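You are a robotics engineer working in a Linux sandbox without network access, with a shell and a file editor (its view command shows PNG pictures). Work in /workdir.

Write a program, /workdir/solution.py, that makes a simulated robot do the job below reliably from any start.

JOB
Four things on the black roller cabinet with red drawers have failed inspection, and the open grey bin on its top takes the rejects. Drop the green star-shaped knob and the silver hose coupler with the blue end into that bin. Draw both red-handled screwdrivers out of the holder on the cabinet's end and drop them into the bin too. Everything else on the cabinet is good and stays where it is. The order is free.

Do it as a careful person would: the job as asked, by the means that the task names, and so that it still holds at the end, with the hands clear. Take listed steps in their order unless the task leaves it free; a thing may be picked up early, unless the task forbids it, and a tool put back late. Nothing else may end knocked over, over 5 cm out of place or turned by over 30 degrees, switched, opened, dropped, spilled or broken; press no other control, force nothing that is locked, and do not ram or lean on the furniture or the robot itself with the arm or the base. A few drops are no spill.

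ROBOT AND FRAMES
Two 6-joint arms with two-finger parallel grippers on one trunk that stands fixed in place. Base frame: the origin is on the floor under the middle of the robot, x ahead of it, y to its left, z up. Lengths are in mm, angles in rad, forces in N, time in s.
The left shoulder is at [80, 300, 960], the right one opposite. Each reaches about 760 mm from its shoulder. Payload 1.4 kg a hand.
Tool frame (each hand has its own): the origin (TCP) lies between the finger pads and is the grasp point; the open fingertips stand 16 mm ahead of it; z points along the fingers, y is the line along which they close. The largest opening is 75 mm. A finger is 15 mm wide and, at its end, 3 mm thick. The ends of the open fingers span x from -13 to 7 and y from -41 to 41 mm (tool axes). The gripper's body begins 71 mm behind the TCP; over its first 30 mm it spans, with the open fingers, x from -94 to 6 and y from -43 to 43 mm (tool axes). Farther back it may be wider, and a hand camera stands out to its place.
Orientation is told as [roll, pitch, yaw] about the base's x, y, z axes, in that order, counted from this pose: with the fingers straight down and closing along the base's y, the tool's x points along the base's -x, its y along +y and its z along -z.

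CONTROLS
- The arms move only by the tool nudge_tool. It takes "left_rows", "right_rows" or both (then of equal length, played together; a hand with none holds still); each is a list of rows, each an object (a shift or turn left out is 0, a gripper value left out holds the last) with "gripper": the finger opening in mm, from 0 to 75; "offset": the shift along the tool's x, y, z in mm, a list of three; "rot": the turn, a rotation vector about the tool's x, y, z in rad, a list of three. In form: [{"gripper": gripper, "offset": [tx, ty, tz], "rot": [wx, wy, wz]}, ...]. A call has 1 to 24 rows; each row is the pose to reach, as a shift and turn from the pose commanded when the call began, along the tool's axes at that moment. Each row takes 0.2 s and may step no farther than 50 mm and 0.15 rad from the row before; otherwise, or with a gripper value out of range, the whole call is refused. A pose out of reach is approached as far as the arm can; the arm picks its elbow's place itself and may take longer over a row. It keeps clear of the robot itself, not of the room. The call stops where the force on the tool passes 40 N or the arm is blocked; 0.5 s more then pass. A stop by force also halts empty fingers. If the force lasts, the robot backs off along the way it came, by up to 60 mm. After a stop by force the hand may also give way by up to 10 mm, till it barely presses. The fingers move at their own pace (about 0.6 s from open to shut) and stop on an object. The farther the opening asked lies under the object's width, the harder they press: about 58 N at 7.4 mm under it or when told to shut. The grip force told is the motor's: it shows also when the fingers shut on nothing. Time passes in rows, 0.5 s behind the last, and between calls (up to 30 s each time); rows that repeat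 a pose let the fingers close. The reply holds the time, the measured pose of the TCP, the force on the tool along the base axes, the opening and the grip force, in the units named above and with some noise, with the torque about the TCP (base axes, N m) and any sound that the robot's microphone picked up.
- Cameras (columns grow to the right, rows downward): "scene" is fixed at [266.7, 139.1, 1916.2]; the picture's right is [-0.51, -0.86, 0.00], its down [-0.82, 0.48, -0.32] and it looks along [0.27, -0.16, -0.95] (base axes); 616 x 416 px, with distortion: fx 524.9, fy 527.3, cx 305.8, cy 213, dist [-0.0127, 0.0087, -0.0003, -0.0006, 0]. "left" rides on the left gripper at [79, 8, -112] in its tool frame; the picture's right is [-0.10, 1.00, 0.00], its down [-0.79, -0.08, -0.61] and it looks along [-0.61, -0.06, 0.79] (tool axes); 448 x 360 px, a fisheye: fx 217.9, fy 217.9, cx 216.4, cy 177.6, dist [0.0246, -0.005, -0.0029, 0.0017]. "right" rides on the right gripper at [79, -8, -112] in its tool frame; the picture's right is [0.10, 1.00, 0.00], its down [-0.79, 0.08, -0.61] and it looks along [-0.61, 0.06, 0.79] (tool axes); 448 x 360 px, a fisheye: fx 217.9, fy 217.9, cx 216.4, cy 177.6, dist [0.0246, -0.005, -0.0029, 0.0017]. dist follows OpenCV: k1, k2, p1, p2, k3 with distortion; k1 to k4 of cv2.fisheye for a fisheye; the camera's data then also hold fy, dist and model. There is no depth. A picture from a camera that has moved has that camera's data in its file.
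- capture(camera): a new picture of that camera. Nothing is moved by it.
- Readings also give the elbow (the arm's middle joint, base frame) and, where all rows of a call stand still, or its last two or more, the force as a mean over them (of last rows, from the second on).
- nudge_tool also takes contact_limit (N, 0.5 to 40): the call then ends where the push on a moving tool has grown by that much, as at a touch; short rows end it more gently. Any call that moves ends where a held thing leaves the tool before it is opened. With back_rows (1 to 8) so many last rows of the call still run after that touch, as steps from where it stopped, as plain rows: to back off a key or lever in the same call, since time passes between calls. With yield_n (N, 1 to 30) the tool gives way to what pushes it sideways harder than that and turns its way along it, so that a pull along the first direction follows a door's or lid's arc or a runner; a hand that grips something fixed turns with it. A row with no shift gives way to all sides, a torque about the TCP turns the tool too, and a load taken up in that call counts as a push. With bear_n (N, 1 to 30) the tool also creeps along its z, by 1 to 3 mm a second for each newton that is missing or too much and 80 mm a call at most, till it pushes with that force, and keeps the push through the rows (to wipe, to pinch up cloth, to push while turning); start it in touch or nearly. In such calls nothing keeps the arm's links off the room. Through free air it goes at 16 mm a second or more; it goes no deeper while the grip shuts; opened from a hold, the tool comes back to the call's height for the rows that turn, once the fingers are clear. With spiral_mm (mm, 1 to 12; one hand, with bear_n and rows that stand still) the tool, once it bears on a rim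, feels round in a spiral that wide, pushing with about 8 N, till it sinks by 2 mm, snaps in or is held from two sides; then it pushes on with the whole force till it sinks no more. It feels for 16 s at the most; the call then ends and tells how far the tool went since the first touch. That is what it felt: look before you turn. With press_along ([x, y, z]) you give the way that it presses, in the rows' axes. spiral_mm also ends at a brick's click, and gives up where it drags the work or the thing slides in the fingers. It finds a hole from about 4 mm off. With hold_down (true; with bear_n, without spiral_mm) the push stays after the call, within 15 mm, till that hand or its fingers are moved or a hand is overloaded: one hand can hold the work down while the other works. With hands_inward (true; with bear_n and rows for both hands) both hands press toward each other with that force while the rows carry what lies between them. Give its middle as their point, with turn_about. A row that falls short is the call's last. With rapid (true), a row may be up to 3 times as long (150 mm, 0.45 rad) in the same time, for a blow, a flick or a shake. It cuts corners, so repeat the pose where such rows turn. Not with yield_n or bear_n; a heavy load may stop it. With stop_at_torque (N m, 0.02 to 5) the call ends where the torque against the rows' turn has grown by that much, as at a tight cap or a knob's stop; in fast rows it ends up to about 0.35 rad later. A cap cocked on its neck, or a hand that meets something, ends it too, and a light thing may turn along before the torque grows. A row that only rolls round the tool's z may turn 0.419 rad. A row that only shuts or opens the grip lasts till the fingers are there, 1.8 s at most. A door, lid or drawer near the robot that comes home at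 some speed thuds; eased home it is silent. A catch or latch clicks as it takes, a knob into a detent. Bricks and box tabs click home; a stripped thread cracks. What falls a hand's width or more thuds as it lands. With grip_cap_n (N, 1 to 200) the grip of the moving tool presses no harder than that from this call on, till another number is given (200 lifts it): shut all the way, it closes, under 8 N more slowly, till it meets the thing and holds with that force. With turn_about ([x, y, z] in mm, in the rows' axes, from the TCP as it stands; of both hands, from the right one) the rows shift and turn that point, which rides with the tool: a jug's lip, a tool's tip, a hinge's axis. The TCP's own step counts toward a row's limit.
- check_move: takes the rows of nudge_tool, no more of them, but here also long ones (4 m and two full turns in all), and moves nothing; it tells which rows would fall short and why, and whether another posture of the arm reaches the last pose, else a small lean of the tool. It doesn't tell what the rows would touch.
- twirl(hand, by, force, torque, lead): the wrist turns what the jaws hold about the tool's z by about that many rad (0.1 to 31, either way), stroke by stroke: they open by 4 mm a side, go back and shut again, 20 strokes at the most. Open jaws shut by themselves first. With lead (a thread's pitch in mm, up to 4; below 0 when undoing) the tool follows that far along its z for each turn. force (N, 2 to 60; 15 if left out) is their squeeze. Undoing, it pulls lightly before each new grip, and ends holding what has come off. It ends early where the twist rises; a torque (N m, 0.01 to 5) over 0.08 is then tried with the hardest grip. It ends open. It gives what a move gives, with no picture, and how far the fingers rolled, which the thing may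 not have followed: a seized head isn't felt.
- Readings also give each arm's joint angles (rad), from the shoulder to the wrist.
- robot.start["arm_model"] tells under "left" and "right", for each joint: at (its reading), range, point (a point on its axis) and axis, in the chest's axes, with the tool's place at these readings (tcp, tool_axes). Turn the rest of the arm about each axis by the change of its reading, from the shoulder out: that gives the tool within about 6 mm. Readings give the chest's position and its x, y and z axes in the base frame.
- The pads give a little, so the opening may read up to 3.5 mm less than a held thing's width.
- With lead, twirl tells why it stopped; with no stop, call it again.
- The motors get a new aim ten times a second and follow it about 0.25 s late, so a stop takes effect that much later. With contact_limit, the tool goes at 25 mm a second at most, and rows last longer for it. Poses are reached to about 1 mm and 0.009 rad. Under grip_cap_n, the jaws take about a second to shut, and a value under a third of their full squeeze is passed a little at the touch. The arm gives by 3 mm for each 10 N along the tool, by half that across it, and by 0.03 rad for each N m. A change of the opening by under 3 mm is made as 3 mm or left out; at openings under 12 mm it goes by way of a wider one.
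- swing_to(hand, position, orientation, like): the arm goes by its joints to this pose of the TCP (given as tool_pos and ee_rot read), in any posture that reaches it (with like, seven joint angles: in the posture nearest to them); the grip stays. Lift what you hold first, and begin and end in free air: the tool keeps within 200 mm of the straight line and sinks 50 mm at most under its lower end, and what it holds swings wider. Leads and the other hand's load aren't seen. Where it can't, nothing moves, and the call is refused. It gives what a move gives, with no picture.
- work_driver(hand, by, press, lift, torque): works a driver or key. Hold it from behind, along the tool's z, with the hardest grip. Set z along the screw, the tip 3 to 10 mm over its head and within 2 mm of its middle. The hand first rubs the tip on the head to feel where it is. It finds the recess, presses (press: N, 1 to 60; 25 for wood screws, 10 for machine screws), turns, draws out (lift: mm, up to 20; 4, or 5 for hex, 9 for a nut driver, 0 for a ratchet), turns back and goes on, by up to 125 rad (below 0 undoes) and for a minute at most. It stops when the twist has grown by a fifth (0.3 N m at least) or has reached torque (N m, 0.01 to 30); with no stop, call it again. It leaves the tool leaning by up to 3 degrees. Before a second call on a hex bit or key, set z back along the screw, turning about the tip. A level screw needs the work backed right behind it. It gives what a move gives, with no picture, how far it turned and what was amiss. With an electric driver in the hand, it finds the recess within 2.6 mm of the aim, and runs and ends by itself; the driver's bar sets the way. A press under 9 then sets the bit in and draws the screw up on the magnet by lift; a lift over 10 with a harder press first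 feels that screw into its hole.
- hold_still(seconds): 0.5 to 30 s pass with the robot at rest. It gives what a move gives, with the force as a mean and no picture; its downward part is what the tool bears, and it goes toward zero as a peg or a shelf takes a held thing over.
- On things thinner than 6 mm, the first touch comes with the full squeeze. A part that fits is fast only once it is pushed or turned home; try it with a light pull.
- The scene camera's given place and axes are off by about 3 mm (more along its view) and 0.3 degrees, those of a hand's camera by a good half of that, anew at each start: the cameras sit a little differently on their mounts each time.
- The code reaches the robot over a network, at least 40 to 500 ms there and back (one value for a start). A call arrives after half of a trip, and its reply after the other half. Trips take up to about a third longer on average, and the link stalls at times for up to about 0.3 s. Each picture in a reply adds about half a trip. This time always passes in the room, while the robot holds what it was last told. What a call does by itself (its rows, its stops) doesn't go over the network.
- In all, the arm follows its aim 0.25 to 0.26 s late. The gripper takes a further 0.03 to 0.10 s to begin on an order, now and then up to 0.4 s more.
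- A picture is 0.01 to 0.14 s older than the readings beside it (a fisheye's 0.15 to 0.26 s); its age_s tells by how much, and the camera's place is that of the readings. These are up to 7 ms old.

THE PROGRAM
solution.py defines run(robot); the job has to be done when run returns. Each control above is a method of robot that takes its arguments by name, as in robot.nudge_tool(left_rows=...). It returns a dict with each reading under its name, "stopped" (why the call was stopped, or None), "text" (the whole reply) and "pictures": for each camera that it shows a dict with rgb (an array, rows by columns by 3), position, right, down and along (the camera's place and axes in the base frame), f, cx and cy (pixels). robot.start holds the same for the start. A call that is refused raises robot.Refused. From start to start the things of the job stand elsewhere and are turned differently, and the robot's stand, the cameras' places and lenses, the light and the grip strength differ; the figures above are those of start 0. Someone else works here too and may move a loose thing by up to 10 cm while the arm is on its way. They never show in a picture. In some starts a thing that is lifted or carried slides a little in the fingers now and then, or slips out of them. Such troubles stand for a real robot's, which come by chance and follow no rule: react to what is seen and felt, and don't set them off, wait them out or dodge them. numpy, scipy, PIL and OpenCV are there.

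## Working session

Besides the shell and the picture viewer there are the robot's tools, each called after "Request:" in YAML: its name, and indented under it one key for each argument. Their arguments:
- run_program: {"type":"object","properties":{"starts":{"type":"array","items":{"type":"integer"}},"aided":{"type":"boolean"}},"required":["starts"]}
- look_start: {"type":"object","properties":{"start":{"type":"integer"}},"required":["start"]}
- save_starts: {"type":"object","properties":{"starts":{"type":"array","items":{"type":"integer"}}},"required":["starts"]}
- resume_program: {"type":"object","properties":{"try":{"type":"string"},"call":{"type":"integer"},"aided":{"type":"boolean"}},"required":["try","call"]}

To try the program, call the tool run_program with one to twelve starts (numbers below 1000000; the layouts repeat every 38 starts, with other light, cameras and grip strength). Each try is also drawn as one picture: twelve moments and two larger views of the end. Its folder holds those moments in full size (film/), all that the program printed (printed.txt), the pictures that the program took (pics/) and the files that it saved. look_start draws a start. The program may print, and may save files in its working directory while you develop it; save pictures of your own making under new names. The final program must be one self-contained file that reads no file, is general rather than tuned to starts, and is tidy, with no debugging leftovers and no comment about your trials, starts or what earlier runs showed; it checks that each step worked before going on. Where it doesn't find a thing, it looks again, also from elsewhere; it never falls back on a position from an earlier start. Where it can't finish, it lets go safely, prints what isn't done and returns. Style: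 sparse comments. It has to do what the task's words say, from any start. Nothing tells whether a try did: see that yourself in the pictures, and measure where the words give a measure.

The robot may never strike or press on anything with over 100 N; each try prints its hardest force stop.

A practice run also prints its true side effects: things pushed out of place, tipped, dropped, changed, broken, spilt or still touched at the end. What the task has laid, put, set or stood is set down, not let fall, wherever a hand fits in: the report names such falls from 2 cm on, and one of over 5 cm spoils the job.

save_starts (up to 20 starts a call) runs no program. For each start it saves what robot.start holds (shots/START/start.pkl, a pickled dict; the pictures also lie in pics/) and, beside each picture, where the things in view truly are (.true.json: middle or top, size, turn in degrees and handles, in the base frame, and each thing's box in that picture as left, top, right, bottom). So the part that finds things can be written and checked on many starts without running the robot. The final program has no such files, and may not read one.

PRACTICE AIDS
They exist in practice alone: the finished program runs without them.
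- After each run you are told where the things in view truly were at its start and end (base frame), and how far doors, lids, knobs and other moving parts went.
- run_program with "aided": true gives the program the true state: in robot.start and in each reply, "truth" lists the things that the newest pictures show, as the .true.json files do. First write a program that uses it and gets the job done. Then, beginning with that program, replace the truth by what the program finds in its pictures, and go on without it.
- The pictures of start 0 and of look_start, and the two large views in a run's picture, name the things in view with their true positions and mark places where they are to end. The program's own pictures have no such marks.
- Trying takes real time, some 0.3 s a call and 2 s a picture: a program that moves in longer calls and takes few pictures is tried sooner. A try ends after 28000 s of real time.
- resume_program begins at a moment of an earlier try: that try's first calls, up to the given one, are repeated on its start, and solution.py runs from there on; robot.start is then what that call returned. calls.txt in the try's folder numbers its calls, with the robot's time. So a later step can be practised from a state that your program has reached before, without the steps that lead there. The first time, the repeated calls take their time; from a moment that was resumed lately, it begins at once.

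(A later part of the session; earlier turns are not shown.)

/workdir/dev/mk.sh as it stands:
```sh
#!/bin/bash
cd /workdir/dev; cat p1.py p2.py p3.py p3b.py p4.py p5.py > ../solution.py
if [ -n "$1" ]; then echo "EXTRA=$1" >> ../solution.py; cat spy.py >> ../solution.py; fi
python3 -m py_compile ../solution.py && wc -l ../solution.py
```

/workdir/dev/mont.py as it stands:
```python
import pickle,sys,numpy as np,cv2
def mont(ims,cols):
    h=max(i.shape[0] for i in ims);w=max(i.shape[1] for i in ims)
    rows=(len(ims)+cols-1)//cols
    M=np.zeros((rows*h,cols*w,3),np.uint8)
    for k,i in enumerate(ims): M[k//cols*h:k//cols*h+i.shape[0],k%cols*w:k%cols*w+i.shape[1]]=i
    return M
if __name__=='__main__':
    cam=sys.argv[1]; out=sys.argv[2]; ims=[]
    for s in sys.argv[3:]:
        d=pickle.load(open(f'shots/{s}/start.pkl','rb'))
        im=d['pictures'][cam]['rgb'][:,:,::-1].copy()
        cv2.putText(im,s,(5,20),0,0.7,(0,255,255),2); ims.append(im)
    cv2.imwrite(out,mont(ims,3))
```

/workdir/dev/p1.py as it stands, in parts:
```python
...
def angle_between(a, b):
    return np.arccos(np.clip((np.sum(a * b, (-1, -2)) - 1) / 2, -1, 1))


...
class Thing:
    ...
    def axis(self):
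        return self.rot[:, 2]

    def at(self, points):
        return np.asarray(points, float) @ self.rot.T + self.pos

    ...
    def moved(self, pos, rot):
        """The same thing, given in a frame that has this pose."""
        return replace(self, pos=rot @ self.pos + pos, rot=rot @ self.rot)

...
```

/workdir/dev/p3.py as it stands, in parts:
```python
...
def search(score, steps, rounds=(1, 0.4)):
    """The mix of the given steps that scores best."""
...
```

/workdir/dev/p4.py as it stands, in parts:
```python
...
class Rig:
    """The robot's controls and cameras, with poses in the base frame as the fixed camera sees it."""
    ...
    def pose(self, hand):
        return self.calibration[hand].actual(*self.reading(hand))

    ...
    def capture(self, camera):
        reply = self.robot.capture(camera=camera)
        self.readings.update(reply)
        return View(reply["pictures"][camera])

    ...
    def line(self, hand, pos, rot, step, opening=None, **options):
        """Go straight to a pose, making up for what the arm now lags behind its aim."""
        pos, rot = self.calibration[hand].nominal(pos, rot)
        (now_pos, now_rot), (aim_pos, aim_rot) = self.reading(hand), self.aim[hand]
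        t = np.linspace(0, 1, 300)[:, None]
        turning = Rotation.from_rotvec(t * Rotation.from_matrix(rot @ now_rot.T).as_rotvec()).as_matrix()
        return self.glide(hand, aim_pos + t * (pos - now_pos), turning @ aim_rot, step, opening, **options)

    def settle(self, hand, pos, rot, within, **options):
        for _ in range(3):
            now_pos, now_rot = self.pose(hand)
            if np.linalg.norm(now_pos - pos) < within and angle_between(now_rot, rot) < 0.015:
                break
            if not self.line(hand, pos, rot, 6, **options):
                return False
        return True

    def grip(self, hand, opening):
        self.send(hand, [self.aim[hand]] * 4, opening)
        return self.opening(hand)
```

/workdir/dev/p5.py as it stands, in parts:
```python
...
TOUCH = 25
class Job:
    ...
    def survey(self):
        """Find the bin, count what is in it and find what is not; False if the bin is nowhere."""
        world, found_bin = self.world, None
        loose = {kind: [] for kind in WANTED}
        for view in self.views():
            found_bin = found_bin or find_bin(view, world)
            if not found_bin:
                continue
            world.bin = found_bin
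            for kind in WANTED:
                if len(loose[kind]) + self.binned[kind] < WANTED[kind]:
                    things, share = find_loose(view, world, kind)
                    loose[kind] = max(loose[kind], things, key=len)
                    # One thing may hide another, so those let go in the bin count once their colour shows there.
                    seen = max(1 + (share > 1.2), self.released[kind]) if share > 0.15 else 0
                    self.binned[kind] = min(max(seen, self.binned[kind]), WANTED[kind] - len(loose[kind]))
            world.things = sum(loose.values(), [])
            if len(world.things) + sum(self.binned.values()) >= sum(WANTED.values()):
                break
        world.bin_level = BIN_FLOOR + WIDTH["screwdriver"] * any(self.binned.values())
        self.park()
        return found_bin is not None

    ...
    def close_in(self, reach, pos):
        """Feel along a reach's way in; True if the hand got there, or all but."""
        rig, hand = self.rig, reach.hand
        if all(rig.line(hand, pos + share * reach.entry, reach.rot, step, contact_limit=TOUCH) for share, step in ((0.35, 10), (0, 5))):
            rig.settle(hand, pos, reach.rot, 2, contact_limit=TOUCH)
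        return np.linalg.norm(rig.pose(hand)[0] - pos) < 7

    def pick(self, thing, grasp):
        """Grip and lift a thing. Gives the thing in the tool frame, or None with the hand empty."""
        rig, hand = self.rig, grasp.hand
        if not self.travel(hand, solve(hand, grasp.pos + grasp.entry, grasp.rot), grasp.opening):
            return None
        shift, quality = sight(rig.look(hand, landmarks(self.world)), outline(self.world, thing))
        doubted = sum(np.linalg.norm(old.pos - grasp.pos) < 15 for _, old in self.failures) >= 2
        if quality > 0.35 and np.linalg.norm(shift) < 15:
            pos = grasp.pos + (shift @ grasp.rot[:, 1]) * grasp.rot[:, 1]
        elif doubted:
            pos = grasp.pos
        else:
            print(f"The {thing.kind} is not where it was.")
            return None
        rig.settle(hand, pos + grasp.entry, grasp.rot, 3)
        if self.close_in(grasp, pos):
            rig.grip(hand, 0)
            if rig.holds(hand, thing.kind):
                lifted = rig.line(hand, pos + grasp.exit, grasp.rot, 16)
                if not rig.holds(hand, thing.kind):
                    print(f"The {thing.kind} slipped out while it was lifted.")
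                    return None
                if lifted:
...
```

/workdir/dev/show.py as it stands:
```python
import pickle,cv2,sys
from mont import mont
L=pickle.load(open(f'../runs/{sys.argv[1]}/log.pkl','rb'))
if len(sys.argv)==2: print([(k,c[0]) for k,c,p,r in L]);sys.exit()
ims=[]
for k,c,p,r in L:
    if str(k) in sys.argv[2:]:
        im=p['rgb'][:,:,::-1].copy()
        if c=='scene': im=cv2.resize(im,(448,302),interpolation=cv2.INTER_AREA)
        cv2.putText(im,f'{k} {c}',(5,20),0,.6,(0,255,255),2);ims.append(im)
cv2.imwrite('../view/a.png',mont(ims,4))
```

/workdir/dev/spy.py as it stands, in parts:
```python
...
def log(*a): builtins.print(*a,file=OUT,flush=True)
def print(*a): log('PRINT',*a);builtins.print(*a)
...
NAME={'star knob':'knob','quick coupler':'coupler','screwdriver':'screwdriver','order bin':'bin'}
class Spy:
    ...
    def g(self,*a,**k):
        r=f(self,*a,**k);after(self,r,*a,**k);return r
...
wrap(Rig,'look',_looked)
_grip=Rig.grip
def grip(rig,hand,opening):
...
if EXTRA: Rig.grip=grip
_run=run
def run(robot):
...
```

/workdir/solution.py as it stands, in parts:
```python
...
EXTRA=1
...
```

Request:
run_program:
  starts: [0,21,12]
  aided: true

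```text
start 0: the program ran to its end; ended at 253 s after 119 calls; force stops 0; side effects: none; picture: runs/008_start0/film.png
truly, at the start (base frame, mm): quick coupler middle [461.0, 11.0, 932.0], turned -16.0 degrees; order bin middle [641.0, -50.0, 950.0], turned -43.0 degrees; star knob middle [535.0, 72.0, 910.0], turned -99.0 degrees; screwdriver middle [565.0, 210.0, 910.0], turned 153.0 degrees; screwdriver middle [590.0, 235.0, 910.0], turned 153.0 degrees; impact socket middle [516.0, -71.0, 813.0], turned 45.0 degrees; impact socket middle [481.0, -35.0, 813.0], turned 45.0 degrees; top cabinet drawer middle [709.0, -203.0, 810.0], slid to 0.0 (shut 0.0, open 360.0); bearing flange middle [742.0, -269.0, 930.0], turned 45.0 degrees; fifth cabinet drawer middle [710.0, -202.0, 730.0], slid to 0.0 (shut 0.0, open 360.0); fourth cabinet drawer middle [710.0, -202.0, 650.0], slid to 0.0 (shut 0.0, open 360.0); shop rag middle [793.0, -191.0, 912.0], its own corners [[877.0, -219.0, 901.0], [821.0, -136.0, 901.0], [710.0, -220.0, 936.0], [799.0, -143.0, 906.0]], 44% lying open; push rod middle [825.0, -331.0, 904.0], turned 60.0 degrees
truly, at the end (base frame, mm): quick coupler middle [578.0, -108.0, 921.0], turned -137.0 degrees; order bin middle [640.0, -51.0, 950.0], turned -43.0 degrees; star knob middle [605.0, -70.0, 923.0], turned -73.0 degrees; screwdriver middle [658.0, -56.0, 916.0], turned -106.0 degrees; screwdriver middle [628.0, -51.0, 916.0], turned -104.0 degrees
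truly, parts that move: top cabinet drawer slides from 0 (shut) to 360 (open) mm: 0 at the start, 0 to 0 on the way, 0 at the end; fifth cabinet drawer slides from 0 (shut) to 360 (open) mm: 0 at the start, 0 to 0 on the way, 0 at the end; fourth cabinet drawer slides from 0 (shut) to 360 (open) mm: 0 at the start, 0 to 0 on the way, 0 at the end; wrench socket turns from 0 (shut) to 360 (open) degrees: -0 at the start, -0 to -0 on the way, -0 at the end; wrench trigger slides from 0 (shut) to 6 (open) mm: -0 at the start, -0 to -0 on the way, -0 at the end
All four rejects are in the bin.

start 21: the program ran to its end; ended at 205 s after 109 calls; force stops 0; side effects: none; picture: runs/008_start21/film.png
truly, at the start (base frame, mm): quick coupler middle [356.0, -95.0, 932.0], turned 84.0 degrees; order bin middle [582.0, -127.0, 950.0], turned -140.0 degrees; star knob middle [503.0, 24.0, 910.0], turned 136.0 degrees; screwdriver middle [494.0, 139.0, 910.0], turned 153.0 degrees; screwdriver middle [519.0, 164.0, 910.0], turned 153.0 degrees; top cabinet drawer middle [639.0, -274.0, 810.0], slid to 0.0 (shut 0.0, open 360.0); fifth cabinet drawer middle [639.0, -273.0, 730.0], slid to 0.0 (shut 0.0, open 360.0); bearing flange middle [672.0, -339.0, 930.0], turned 45.0 degrees; fourth cabinet drawer middle [639.0, -273.0, 650.0], slid to 0.0 (shut 0.0, open 360.0); shop rag middle [722.0, -262.0, 912.0], its own corners [[806.0, -290.0, 901.0], [750.0, -206.0, 901.0], [639.0, -291.0, 936.0], [728.0, -214.0, 906.0]], 44% lying open
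truly, at the end (base frame, mm): quick coupler middle [644.0, -155.0, 921.0], turned 91.0 degrees; order bin middle [582.0, -126.0, 950.0], turned -140.0 degrees; star knob middle [539.0, -101.0, 914.0], turned 176.0 degrees; screwdriver middle [591.0, -124.0, 916.0], turned -76.0 degrees; screwdriver middle [590.0, -136.0, 940.0], turned -85.0 degrees; bearing flange middle [672.0, -339.0, 930.0], turned 45.0 degrees
truly, parts that move: top cabinet drawer slides from 0 (shut) to 360 (open) mm: 0 at the start, 0 to 0 on the way, 0 at the end; fifth cabinet drawer slides from 0 (shut) to 360 (open) mm: 0 at the start, 0 to 0 on the way, 0 at the end; fourth cabinet drawer slides from 0 (shut) to 360 (open) mm: 0 at the start, 0 to 0 on the way, 0 at the end; wrench socket turns from 0 (shut) to 360 (open) degrees: -0 at the start, -0 to -0 on the way, -0 at the end; wrench trigger slides from 0 (shut) to 6 (open) mm: -0 at the start, -0 to -0 on the way, -0 at the end; wrench direction slider slides from 0 (shut) to 16 (open) mm: 0 at the start, 0 to 0 on the way, 0 at the end
All four rejects are in the bin.

start 12: the program ran to its end; ended at 216 s after 112 calls; force stops 0; side effects: none; picture: runs/008_start12/film.png
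truly, at the start (base frame, mm): quick coupler middle [431.0, -28.0, 932.0], turned 78.0 degrees; order bin middle [629.0, 21.0, 950.0], turned -28.0 degrees; star knob middle [534.0, 146.0, 910.0], turned 62.0 degrees; screwdriver middle [530.0, 245.0, 910.0], turned 153.0 degrees; screwdriver middle [554.0, 270.0, 910.0], turned 153.0 degrees; impact socket middle [481.0, -35.0, 813.0], turned 45.0 degrees; impact socket middle [445.0, 0.0, 813.0], turned 45.0 degrees; top cabinet drawer middle [674.0, -168.0, 810.0], slid to 0.0 (shut 0.0, open 360.0); bearing flange middle [707.0, -233.0, 930.0], turned 45.0 degrees; fifth cabinet drawer middle [674.0, -167.0, 730.0], slid to 0.0 (shut 0.0, open 360.0); fourth cabinet drawer middle [674.0, -167.0, 650.0], slid to 0.0 (shut 0.0, open 360.0); shop rag middle [758.0, -156.0, 912.0], its own corners [[842.0, -184.0, 901.0], [785.0, -100.0, 901.0], [675.0, -185.0, 936.0], [763.0, -108.0, 906.0]], 44% lying open; push rod middle [790.0, -296.0, 904.0], turned 60.0 degrees; wrench battery pack middle [818.0, -433.0, 969.0], turned 145.0 degrees
truly, at the end (base frame, mm): quick coupler middle [591.0, -46.0, 921.0], turned 150.0 degrees; order bin middle [630.0, 22.0, 950.0], turned -28.0 degrees; star knob middle [648.0, 38.0, 940.0], turned 89.0 degrees; screwdriver middle [671.0, 0.0, 916.0], turned -107.0 degrees; screwdriver middle [635.0, 14.0, 916.0], turned -93.0 degrees
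truly, parts that move: top cabinet drawer slides from 0 (shut) to 360 (open) mm: 0 at the start, 0 to 0 on the way, 0 at the end; fifth cabinet drawer slides from 0 (shut) to 360 (open) mm: 0 at the start, 0 to 0 on the way, 0 at the end; fourth cabinet drawer slides from 0 (shut) to 360 (open) mm: 0 at the start, 0 to 0 on the way, 0 at the end; wrench socket turns from 0 (shut) to 360 (open) degrees: -0 at the start, -0 to -0 on the way, -0 at the end; wrench trigger slides from 0 (shut) to 6 (open) mm: -0 at the start, -0 to -0 on the way, -0 at the end; wrench direction slider slides from 0 (shut) to 16 (open) mm: 0 at the start, 0 to 0 on the way, 0 at the end
All four rejects are in the bin.
```

```bash
cd /workdir/runs && grep -v ' n[0-9]* \[' 008_start0/trace.txt | grep -v 'shot [lr]' | cut -c1-200; grep -h 'LOOK\|STOP\|PRINT\|CLOSE\|FAIL' 008_start21/trace.txt 008_start12/trace.txt | cut -c1-200
```

```text
  #5 shot scene co[461  11 932]t0 bi[641 -50 950]t0 kn[535  72 910]t0 sc[565 210 910]t90 sc[590 235 910]t90
  #6 shot scene co[461  11 932]t0 bi[641 -50 950]t0 kn[535  72 910]t0 sc[565 210 910]t90 sc[590 235 910]t90
SURVEY True dict_values([0, 0, 0]) sc[563.5 209.3 985. ] sc[588.3 234.  985. ] co[461.9  10.9 932. ] kn[535.5  71.2 910. ] bi[642.6 -50.6   0. ]
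  #7 shot scene co[461  11 932]t0 bi[641 -50 950]t0 kn[535  72 910]t0 sc[565 210 910]t90 sc[590 235 910]t90
LOOK pa1(0.84) co1(0.79) kn1(0.82) bi3(0.85) n 4 [-0.1 -0.  -0.1 -0.5  0.5  0.4] [ 0.2  0.  -0.1]
LOOK pa1(0.77) co1(0.87) kn1(0.89) bi1(0.92) n 7 [ 0.2 -0.1  0.1 -0.4  0.7  0.3] [-0.1  0.8 -0.1]
LOOK pa6(0.68) co1(0.92) kn1(0.87) bi1(0.91) n 10 [ 0.6 -0.  -0.1 -0.4  1.2  0.6] [-0.9  1.2 -0.3]
LOOK pa1(0.83) co1(0.82) kn1(0.53) bi1(0.83) n 3 [-0.3 -0.1  0.3  0.5 -1.  -1.3] [-0.9 -4.2 -0.1]
LOOK pa2(0.79) co1(0.90) kn1(0.89) bi2(0.91) n 6 [-0.2  0.3  0.4  0.  -1.1 -1.7] [ 0.3 -2.6 -0.3]
LOOK pa2(0.80) co1(0.91) kn2(0.90) bi6(0.80) n 9 [-0.6  0.3  0.4  0.4 -1.8 -2.1] [ 2.5 -1.  -0.1]
  #26 shot scene co[461  11 932]t0 bi[641 -50 950]t0 kn[535  72 910]t0 sc[565 210 910]t90 sc[590 235 910]t90
SURVEY True dict_values([0, 0, 0]) sc[563.5 209.3 985. ] sc[588.3 234.  985. ] co[461.9  10.8 932. ] kn[535.4  71.1 910. ] bi[643.  -50.8   0. ]
CHOOSE ('sc[563.5 209.3 985. ]', 'left', array([559.4, 205.9, 983. ]), array([ 0.7,  0.6, -0.4]), -12)
LOOK pa1(0.77) co0(0.00) kn3(0.59) bi0(0.00) n 11 [ 0.6 -0.1 -0.1 -0.4  1.2  0.6] [-1.6  0.7 -0.2]
CLOSE_IN True [559.7 205.6 983. ] [0.3 0.7 0.2] -12
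  #34 shot scene co[461  11 932]t0 bi[641 -50 950]t0 kn[535  72 910]t0 sc[565 210 910]t90 sc[590 235 910]t90
GRIP 0 tcp [560.1 206.3 983.1]
  #38 shot scene co[461  11 932]t0 bi[641 -50 950]t0 kn[535  72 910]t0 sc[ 579    1 1110]t72 sc[590 235 910]t90
CLOSE_IN True [ 650.2  -36.5 1054.9] [-0.8  0.4 -4.6] -44
  #45 shot scene co[461  11 932]t0 bi[641 -50 950]t0 kn[535  72 910]t0 sc[639 -93 996]t72 sc[590 235 910]t90
GRIP 55.0 tcp [ 649.3  -36.1 1050.3]
RELEASE True sc[ 654.   -38.7 1058.5]ax[0.2 0.6 0.7]
  #49 shot scene co[461  11 932]t0 bi[641 -50 950]t0 kn[535  72 910]t0 sc[657 -55 916]t90 sc[590 235 910]t90
SURVEY True dict_values([np.int64(1), 0, 0]) sc[587.3 233.6 985. ] co[461.9  10.9 932. ] kn[535.4  71.3 910. ] bi[642.6 -50.5   0. ]
CHOOSE ('sc[587.3 233.6 985. ]', 'left', array([587.1, 233.5, 980.5]), array([ 0.8,  0.4, -0.5]), 0)
LOOK se1(0.87) co0(0.00) kn0(0.00) bi0(0.00) n 12 [ 0.5 -0.1 -0.1 -0.4  1.1  0.6] [-1.3  0.7 -0.2]
CLOSE_IN True [586.7 234.2 980.5] [ 1.  -0.2  0.5] 0
  #57 shot scene co[461  11 932]t0 bi[641 -50 950]t0 kn[535  72 910]t0 sc[657 -55 916]t90 sc[590 235 910]t90
GRIP 0 tcp [587.7 234.  981.1]
  #61 shot scene co[461  11 932]t0 bi[641 -50 950]t0 kn[535  72 910]t0 sc[657 -55 916]t90 sc[ 584    9 1113]t71
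CLOSE_IN True [ 644.3  -39.  1055. ] [ 1.7 -0.2  0.8] -42
  #66 shot scene co[461  11 932]t0 bi[641 -50 950]t0 kn[535  72 910]t0 sc[657 -55 916]t90 sc[ 637  -93 1001]t70
GRIP 55.0 tcp [ 646.   -39.2 1055.8]
RELEASE True sc[ 645.2  -36.2 1058.5]ax[0.2 0.7 0.7]
  #70 shot scene co[461  11 932]t0 bi[640 -50 950]t0 kn[535  72 910]t0 sc[657 -56 916]t90 sc[623 -49 917]t162
SURVEY True dict_values([np.int64(2), 0, 0]) co[461.9  10.8 932. ] kn[535.4  71.1 910. ] bi[641.7 -50.5   0. ]
CHOOSE ('co[461.9  10.8 932. ]', 'left', array([460. ,  12.5, 940.5]), array([ 0.4, -0.3, -0.9]), -3)
LOOK co4(0.43) kn1(0.73) bi1(0.87) n 13 [ 0.5 -0.1 -0.1 -0.3  1.3  0.4] [-0.1  2.4 -0.1]
CLOSE_IN True [461.8  14.6 940.5] [ 0.4 -0.8 -0.6] -3
  #80 shot scene co[461  11 932]t0 bi[640 -50 950]t0 kn[535  72 910]t0 sc[657 -56 916]t90 sc[623 -49 917]t162
GRIP 0 tcp [462.2  13.8 939.9]
  #84 shot scene co[ 602  -47 1054]t34 bi[640 -50 950]t0 kn[535  72 910]t0 sc[657 -56 916]t90 sc[623 -49 917]t162
CLOSE_IN False [629.4 -54.4 993.9] [ -0.1   1.4 -10.7] -12
  #91 shot scene co[642 -67 958]t29 bi[640 -50 950]t0 kn[535  72 910]t0 sc[657 -56 916]t90 sc[623 -49 917]t162
GRIP 52.0 tcp [629.3 -52.9 983.2]
RELEASE True co[634.9 -57.8 987.9]ax[-0.4  0.3  0.9]
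  #95 shot scene co[ 578 -108  921]t88 bi[640 -51 950]t0 kn[535  72 910]t0 sc[658 -56 916]t90 sc[629 -51 916]t177
SURVEY True dict_values([np.int64(2), np.int64(1), 0]) kn[535.5  71.2 910. ] bi[641.2 -51.2   0. ]
CHOOSE ('kn[535.5  71.2 910. ]', 'left', array([531.6,  73.8, 920.5]), array([ 0.3, -0.2, -0.9]), -16)
LOOK kn1(0.78) bi3(0.93) n 14 [ 0.4 -0.  -0.2 -0.4  1.2  0.4] [-0.8  2.5  0. ]
CLOSE_IN True [531.8  74.1 920.5] [ 0.  -0.4 -0.4] -16
  #104 shot scene co[ 578 -108  921]t88 bi[640 -51 950]t0 kn[535  72 910]t0 sc[658 -56 916]t90 sc[629 -51 916]t177
GRIP 0 tcp [531.8  73.7 920.1]
  #108 shot scene co[ 578 -108  921]t88 bi[640 -51 950]t0 kn[ 594  -31 1049]t33 sc[658 -56 916]t90 sc[629 -51 916]t177
CLOSE_IN True [626.  -53.3 995.6] [ 0.1  0.8 -2.1] -18
  #115 shot scene co[ 578 -108  921]t88 bi[640 -51 950]t0 kn[632 -58 986]t34 sc[658 -56 916]t90 sc[629 -51 916]t177
GRIP 70.0 tcp [626.1 -52.5 993.5]
RELEASE True kn[634.4 -58.5 989.6]ax[-0.5  0.3  0.8]
  #119 shot scene co[ 578 -108  921]t88 bi[640 -51 950]t0 kn[605 -70 923]t21 sc[658 -56 916]t90 sc[628 -51 916]t177
SURVEY True dict_values([np.int64(2), np.int64(1), 1]) bi[641.5 -51.    0. ]
PRINT All four rejects are in the bin.
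LOOK pa1(0.88) co1(0.79) kn1(0.87) bi3(0.85) n 4 [ 0.1  0.   0.1  0.2 -1.3  2.3] [ 0.5  1.4 -0. ]
LOOK pa1(0.77) co0(0.00) kn0(0.89) bi4(0.84) n 7 [ 0.6  0.5  0.5 -0.4  0.1  3. ] [-0.4  4.3 -0.1]
LOOK pa3(0.83) co1(0.91) kn0(0.87) bi5(0.85) n 10 [ 0.4  0.1  0.5  0.4 -0.3  2.7] [1.9 2.3 0.4]
LOOK pa0(0.83) co2(0.86) kn1(0.86) bi1(0.92) n 4 [-0.2 -0.5 -0.7 -1.4 -0.3  3.4] [-1.8  2.  -0. ]
LOOK pa3(0.78) co1(0.84) kn1(0.87) bi3(0.87) n 7 [ 0.5 -0.3 -0.5 -2.   0.6  3.5] [-4.3  1.6 -0.5]
LOOK pa4(0.78) co2(0.84) kn0(0.88) bi5(0.76) n 10 [-0.5  0.1 -0.6 -1.6 -0.8  2.9] [-3.8  3.3 -0.6]
LOOK pa1(0.66) co0(0.00) kn36(0.00) bi0(0.00) n 11 [-0.8  0.2 -0.6 -1.5 -1.   2.7] [-3.7  4.4 -0.5]
CLOSE_IN True [494.6 139.6 981.9] [-0.4 -0.9  0.8] -18
CLOSE_IN True [561.1 -66.1 980.6] [ 0.3 -0.  -1.8] -26
LOOK se3(0.59) co0(0.00) kn36(0.00) bi0(0.00) n 11 [-0.8  0.2 -0.6 -1.5 -1.   2.7] [-3.7  4.4 -0.5]
CLOSE_IN True [523.9 162.9 980.7] [ 0.5 -0.3  0. ] 0
CLOSE_IN True [577.9 -68.6 993.9] [ 1.2  0.4 -1. ] -30
LOOK co3(0.84) kn2(0.88) bi2(0.58) n 11 [ 0.4 -0.   0.5  0.7 -0.3  2.7] [3.3 1.  0. ]
CLOSE_IN True [502.3  31.9 920.5] [-0.2  0.3  0.6] -2
CLOSE_IN True [546.3 -79.6 983.7] [ 0.2  0.  -1.7] -18
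LOOK co1(0.68) bi4(0.55) n 12 [-0.8  0.1 -0.3 -1.9 -1.2  2.7] [-4.5  3.9 -1. ]
CLOSE_IN True [357.3 -90.3 951.6] [-0.1  1.2  0.9] -23
CLOSE_IN True [ 607.1 -146.7  997.4] [ 1.3  0.5 -1.4] -5
PRINT All four rejects are in the bin.
LOOK pa1(0.84) co1(0.70) kn2(0.76) bi3(0.89) n 4 [ 0.1  0.1  0.2  0.  -1.3  1.5] [ 0.2  1.  -0.2]
LOOK pa1(0.75) co0(0.00) kn1(0.87) bi3(0.92) n 7 [ 0.  -0.   0.3 -0.  -1.7  1.1] [-0.7  0.4 -0.3]
LOOK pa3(0.80) co2(0.72) kn1(0.83) bi4(0.90) n 11 [-0.2 -0.   0.1  0.2 -2.5  1.3] [-2.1 -2.8  0.1]
LOOK pa1(0.85) co1(0.83) kn1(0.88) bi1(0.87) n 4 [-0.1  0.1  0.7  0.9 -0.7  0.2] [-1.2 -2.  -0.2]
LOOK pa1(0.86) co1(0.85) kn1(0.88) bi1(0.87) n 8 [-0.2  0.2  0.7  0.8 -1.   0.2] [-0.8 -2.7 -0.3]
LOOK pa3(0.80) co1(0.89) kn0(0.86) bi2(0.81) n 12 [-0.5  0.4  0.8  0.8 -1.6 -0.3] [-0.6 -2.2 -0.5]
LOOK pa1(0.80) co0(0.00) kn1(0.81) bi0(0.00) n 13 [-0.3 -0.1 -0.   0.5 -2.5  1.4] [-1.5 -3.5  0.3]
CLOSE_IN True [523.4 244.7 983.5] [1.  0.1 0.2] -7
CLOSE_IN True [ 630.2   63.2 1031.1] [-0.8 -0.  -0.8] -39
LOOK se2(0.89) co0(0.00) kn2(0.61) bi4(0.88) n 14 [-0.4 -0.2  0.1  0.5 -2.7  1.3] [-0.7 -4.3  0.4]
CLOSE_IN True [548.4 271.6 980.7] [ 0.2 -0.5 -0.8] 0
CLOSE_IN True [ 625.2   51.6 1041.2] [1.  0.4 1.1] -38
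LOOK co1(0.85) kn2(0.88) bi4(0.67) n 14 [-0.7  0.1  0.7  1.5 -2.  -0.1] [ 3.2 -0.9 -0.5]
CLOSE_IN True [426.6 -26.2 940.8] [-0.5 -0.  -1. ] -2
CLOSE_IN True [600.4 -24.7 980.3] [-1.7 -0.3 -3.2] -11
LOOK kn5(0.56) bi5(0.94) n 14 [-0.4 -0.2  0.1  0.5 -2.7  1.3] [-0.7 -4.3  0.4]
CLOSE_IN True [527.  154.7 920.4] [ 0.4 -0.5  0.5] -31
CLOSE_IN True [632.4  56.3 994.5] [ 0.3  0.  -1.4] -16
PRINT All four rejects are in the bin.
```

View /workdir/runs/008_start12/film.png

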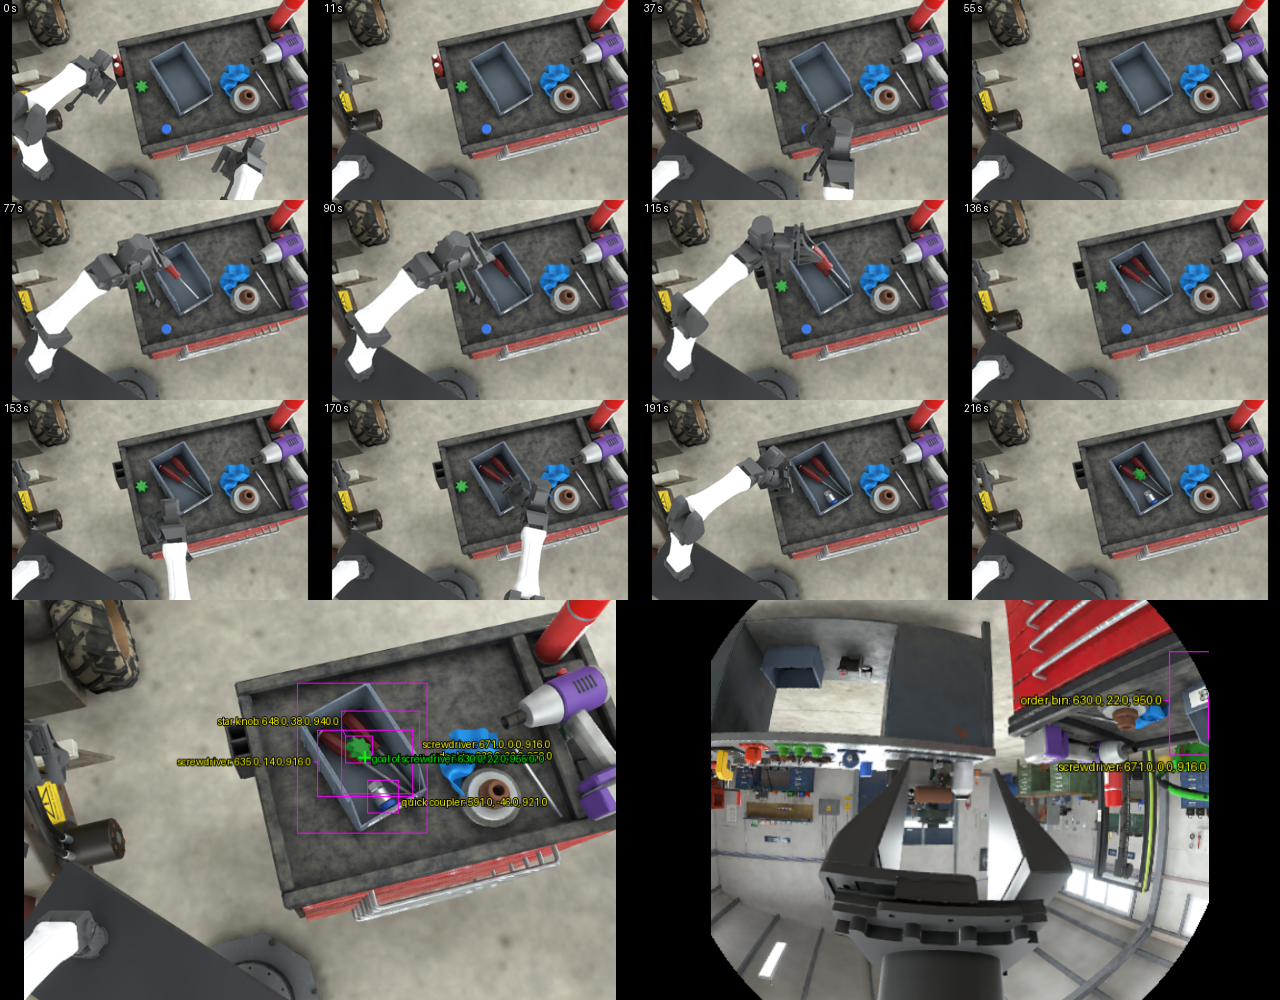

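```bash
cd /workdir/runs && sed -n '/#71 /,/#95 /p' 008_start0/trace.txt | cut -c1-170; sed -n '/#39 /,/#47 /p' 008_start0/trace.txt | cut -c1-170; cd ../dev; python3 show.py 008_start0 72 79 90 114
```

```text
  #71 168.4 l n17 [434.5, 35.8, 1007.4] F[0.4, 0.3, 2.6] op64.3 g0.2 
  #72 shot left
LOOK co4(0.43) kn1(0.73) bi1(0.87) n 13 [ 0.5 -0.1 -0.1 -0.3  1.3  0.4] [-0.1  2.4 -0.1]
  #73 170.8 l n5 [435.4, 33.9, 990.8] F[1.5, 0.4, 2.6] op64.3 g0.0 
  #74 171.8 l n1 [435.6, 34.3, 990.9] F[-1.3, 0.7, -1.1] op64.3 g0.2 
  #75 173.6 l n1 [434.5, 31.5, 990.8] F[-0.3, 0.8, -1.6] op64.3 g0.0 
  #76 177.2 l n6 [454.5, 18.2, 962.3] F[1.2, -1.1, 2.5] op64.3 g0.0 
  #77 179.4 l n7 [458.4, 14.2, 934.5] F[1.1, -0.9, 1.9] op64.3 g0.0 
  #78 180.4 l n1 [460.3, 12.0, 938.0] F[-2.3, 2.4, -1.3] op64.3 g0.1 
CLOSE_IN True [461.8  14.6 940.5] [ 0.4 -0.8 -0.6] -3
  #79 shot left
  #80 shot scene co[461  11 932]t0 bi[640 -50 950]t0 kn[535  72 910]t0 sc[657 -56 916]t90 sc[623 -49 917]t162
GRIP 0 tcp [462.2  13.8 939.9]
  #81 184.1 l n4 [460.3, 12.0, 938.6] F[2.5, -0.6, 1.5] op33.3 g57.7 
  #82 186.3 l n7 [445.3, 25.8, 991.9] F[0.1, -0.6, -3.9] op35.0 g57.7 
  #83 189.0 l n9 [585.9, -33.3, 1073.0] F[-9.8, 5.1, -7.5] op35.0 g57.8 
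  #84 shot scene co[ 602  -47 1054]t34 bi[640 -50 950]t0 kn[535  72 910]t0 sc[657 -56 916]t90 sc[623 -49 917]t162
  #85 193.1 l n9 [614.3, -51.5, 1018.1] F[-13.2, 8.7, -5.8] op35.0 g58.2 
  #86 195.7 l n9 [627.6, -59.8, 993.4] F[-14.1, 8.6, -5.0] op35.0 g58.2 
  #87 196.8 l n1 [629.4, -59.6, 992.9] F[3.0, -2.3, 1.0] op35.0 g58.3 
  #88 197.7 l n1 [628.5, -57.7, 981.4] F[5.2, -4.3, 0.9] op35.0 g58.0 
  #89 199.2 l n2 [627.2, -56.5, 980.3] F[-5.1, 2.3, -4.0] op35.0 g58.4 
CLOSE_IN False [629.4 -54.4 993.9] [ -0.1   1.4 -10.7] -12
  #90 shot left
  #91 shot scene co[642 -67 958]t29 bi[640 -50 950]t0 kn[535  72 910]t0 sc[657 -56 916]t90 sc[623 -49 917]t162
GRIP 52.0 tcp [629.3 -52.9 983.2]
  #92 202.0 l n4 [629.8, -58.2, 989.7] F[2.3, -1.4, -1.6] op52.0 g0.2 
  #93 204.8 l n10 [595.3, -34.7, 1077.8] F[7.9, -6.2, 3.1] op52.0 g0.1 
RELEASE True co[634.9 -57.8 987.9]ax[-0.4  0.3  0.9]
  #94 209.5 l n19 [288.7, 443.1, 1135.1] F[2.6, -0.6, 3.0] op52.0 g0.0 
  #95 shot scene co[ 578 -108  921]t88 bi[640 -51 950]t0 kn[535  72 910]t0 sc[658 -56 916]t90 sc[629 -51 916]t177
  #39 100.1 l n13 [630.7, -4.2, 1080.3] F[-10.5, 2.5, -2.8] op30.3 g57.6 
  #40 103.5 l n13 [651.5, -42.2, 1055.1] F[-7.7, 3.6, -1.4] op30.3 g58.0 
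  #41 104.5 l n1 [651.8, -43.3, 1055.2] F[1.9, 0.5, 0.1] op30.3 g58.3 
  #42 105.5 l n1 [650.8, -42.7, 1049.2] F[1.6, -0.8, -0.2] op30.3 g57.7 
  #43 106.5 l n1 [650.1, -41.8, 1047.7] F[-9.3, 3.7, -2.0] op30.3 g58.6 
CLOSE_IN True [ 650.2  -36.5 1054.9] [-0.8  0.4 -4.6] -44
  #44 shot left
  #45 shot scene co[461  11 932]t0 bi[641 -50 950]t0 kn[535  72 910]t0 sc[639 -93 996]t72 sc[590 235 910]t90
GRIP 55.0 tcp [ 649.3  -36.1 1050.3]
  #46 109.7 l n4 [650.0, -41.6, 1043.2] F[-3.0, 0.8, -0.2] op55.1 g0.0 
  #47 113.8 l n16 [599.7, 49.5, 1171.4] F[11.5, -3.0, 2.1] op55.1 g0.1 
```

View /workdir/view/a.png

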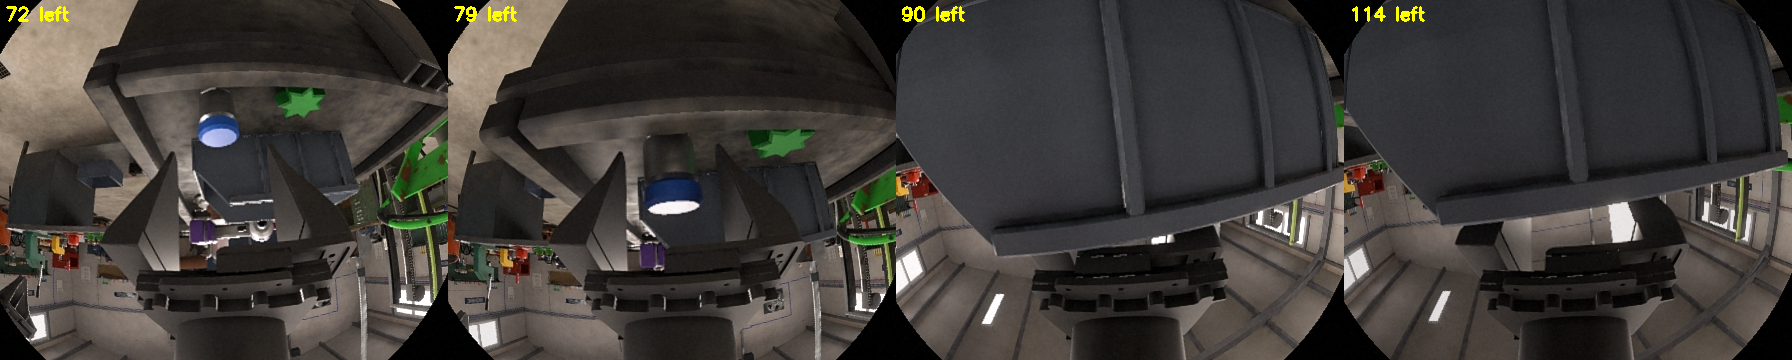

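```bash
cd /workdir/dev && python3 - <<'EOF'
s=open('p4.py').read()
a=s.index('    def settle(');b=s.index('    def grip(')
s=s[:a]+'''    def settle(self, hand, pos, rot, **options):
        """Make up for a larger miss only: the joints stick, so small corrections overshoot."""
        for _ in range(2):
            now_pos, now_rot = self.pose(hand)
            near = np.linalg.norm(now_pos - pos) < 3.5 and angle_between(now_rot, rot) < 0.03
            if near or not self.line(hand, pos, rot, 6, **options):
                return

'''+s[b:]
open('p4.py','w').write(s)
s=open('p5.py').read()
s=s.replace("rig.settle(hand, pos, reach.rot, 2, contact_limit=TOUCH)","rig.settle(hand, pos, reach.rot, contact_limit=TOUCH)")
s=s.replace("rig.settle(hand, pos + grasp.entry, grasp.rot, 3)","rig.settle(hand, pos + grasp.entry, grasp.rot)")
s=s.replace("quality > 0.35 and","quality > 0.22 and").replace("- pos) < 7","- pos) < 9")
s=s.replace("max(1 + (share > 1.2), self","max(2 if share > 1.2 else 1, self")
open('p5.py','w').write(s)
s=open('spy.py').read()
a=s.index('_grip=Rig.grip');b=s.index('_run=run')
s=s[:a]+'''def true_things(rig):
    tr=rig.robot.state.get('truth') or [];tr=tr['things'] if isinstance(tr,dict) else tr
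    return [x for x in tr if x['name'] in NAME]
def compare(tag,rig,hand,held):
    t=held.moved(*rig.pose(hand));c=t.at([0,0,-75*(t.kind=='screwdriver')]);T=[x for x in true_things(rig) if NAME[x['name']]==t.kind]
    if T:
        x=min(T,key=lambda x:np.linalg.norm(x['centre']-c));log(tag,t.kind[:2],'d',x['centre']-c,'own',(x['centre']-c)@t.rot,'z',x['foot_top_z'],'pred tip',t.at([0,0,-185])[2].round(),'tilt',x['tilt'],'pred',np.degrees(np.arccos(t.axis[2])).round())
_release=Job.release;_deliver=Job.deliver;_grip=Rig.grip;CUR=[None]
def release(j,held,d):
    if EXTRA: j.rig.capture(d.hand);j.rig.capture('scene');compare('OVER',j.rig,d.hand,held)
    CUR[0]=held;r=_release(j,held,d);CUR[0]=None;return r
def deliver(j,held,g):
    if EXTRA: j.rig.capture(g.hand);j.rig.capture('scene');compare('LIFTED',j.rig,g.hand,held)
    return _deliver(j,held,g)
def grip(rig,hand,opening):
    if EXTRA and CUR[0]: rig.capture('scene');compare('DOWN',rig,hand,CUR[0])
    return _grip(rig,hand,opening)
Job.release=release;Job.deliver=deliver;Rig.grip=grip
'''+s[b:]
open('spy.py','w').write(s)
EOF
cat > summ.py <<'EOF'
import sys,glob,re,numpy as np
for d in sorted(glob.glob(f'/workdir/runs/{sys.argv[1]}*')):
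    L=open(d+'/trace.txt').read().split('\n');print('==',d[14:],len([l for l in L if l.startswith('  #')]),'calls; maxF',max(np.linalg.norm(eval(m)) for m in re.findall(r'F(\[.*?\])','\n'.join(L))).round())
    for l in L:
        show=any(k in l for k in ('PRINT','STOP','FAILED','INSPECT','False')) and 'All four' not in l
        if l.startswith(('OVER','LIFTED','DOWN')):
            v=np.array(re.search(r'd \[(.*?)\]',l).group(1).split(),float);show=np.linalg.norm(v)>float(sys.argv[2] if len(sys.argv)>2 else 14)
        if show: print('   ',re.sub(r' +',' ',l)[:190])
EOF
./mk.sh 1
```

```text
1377 ../solution.py
```

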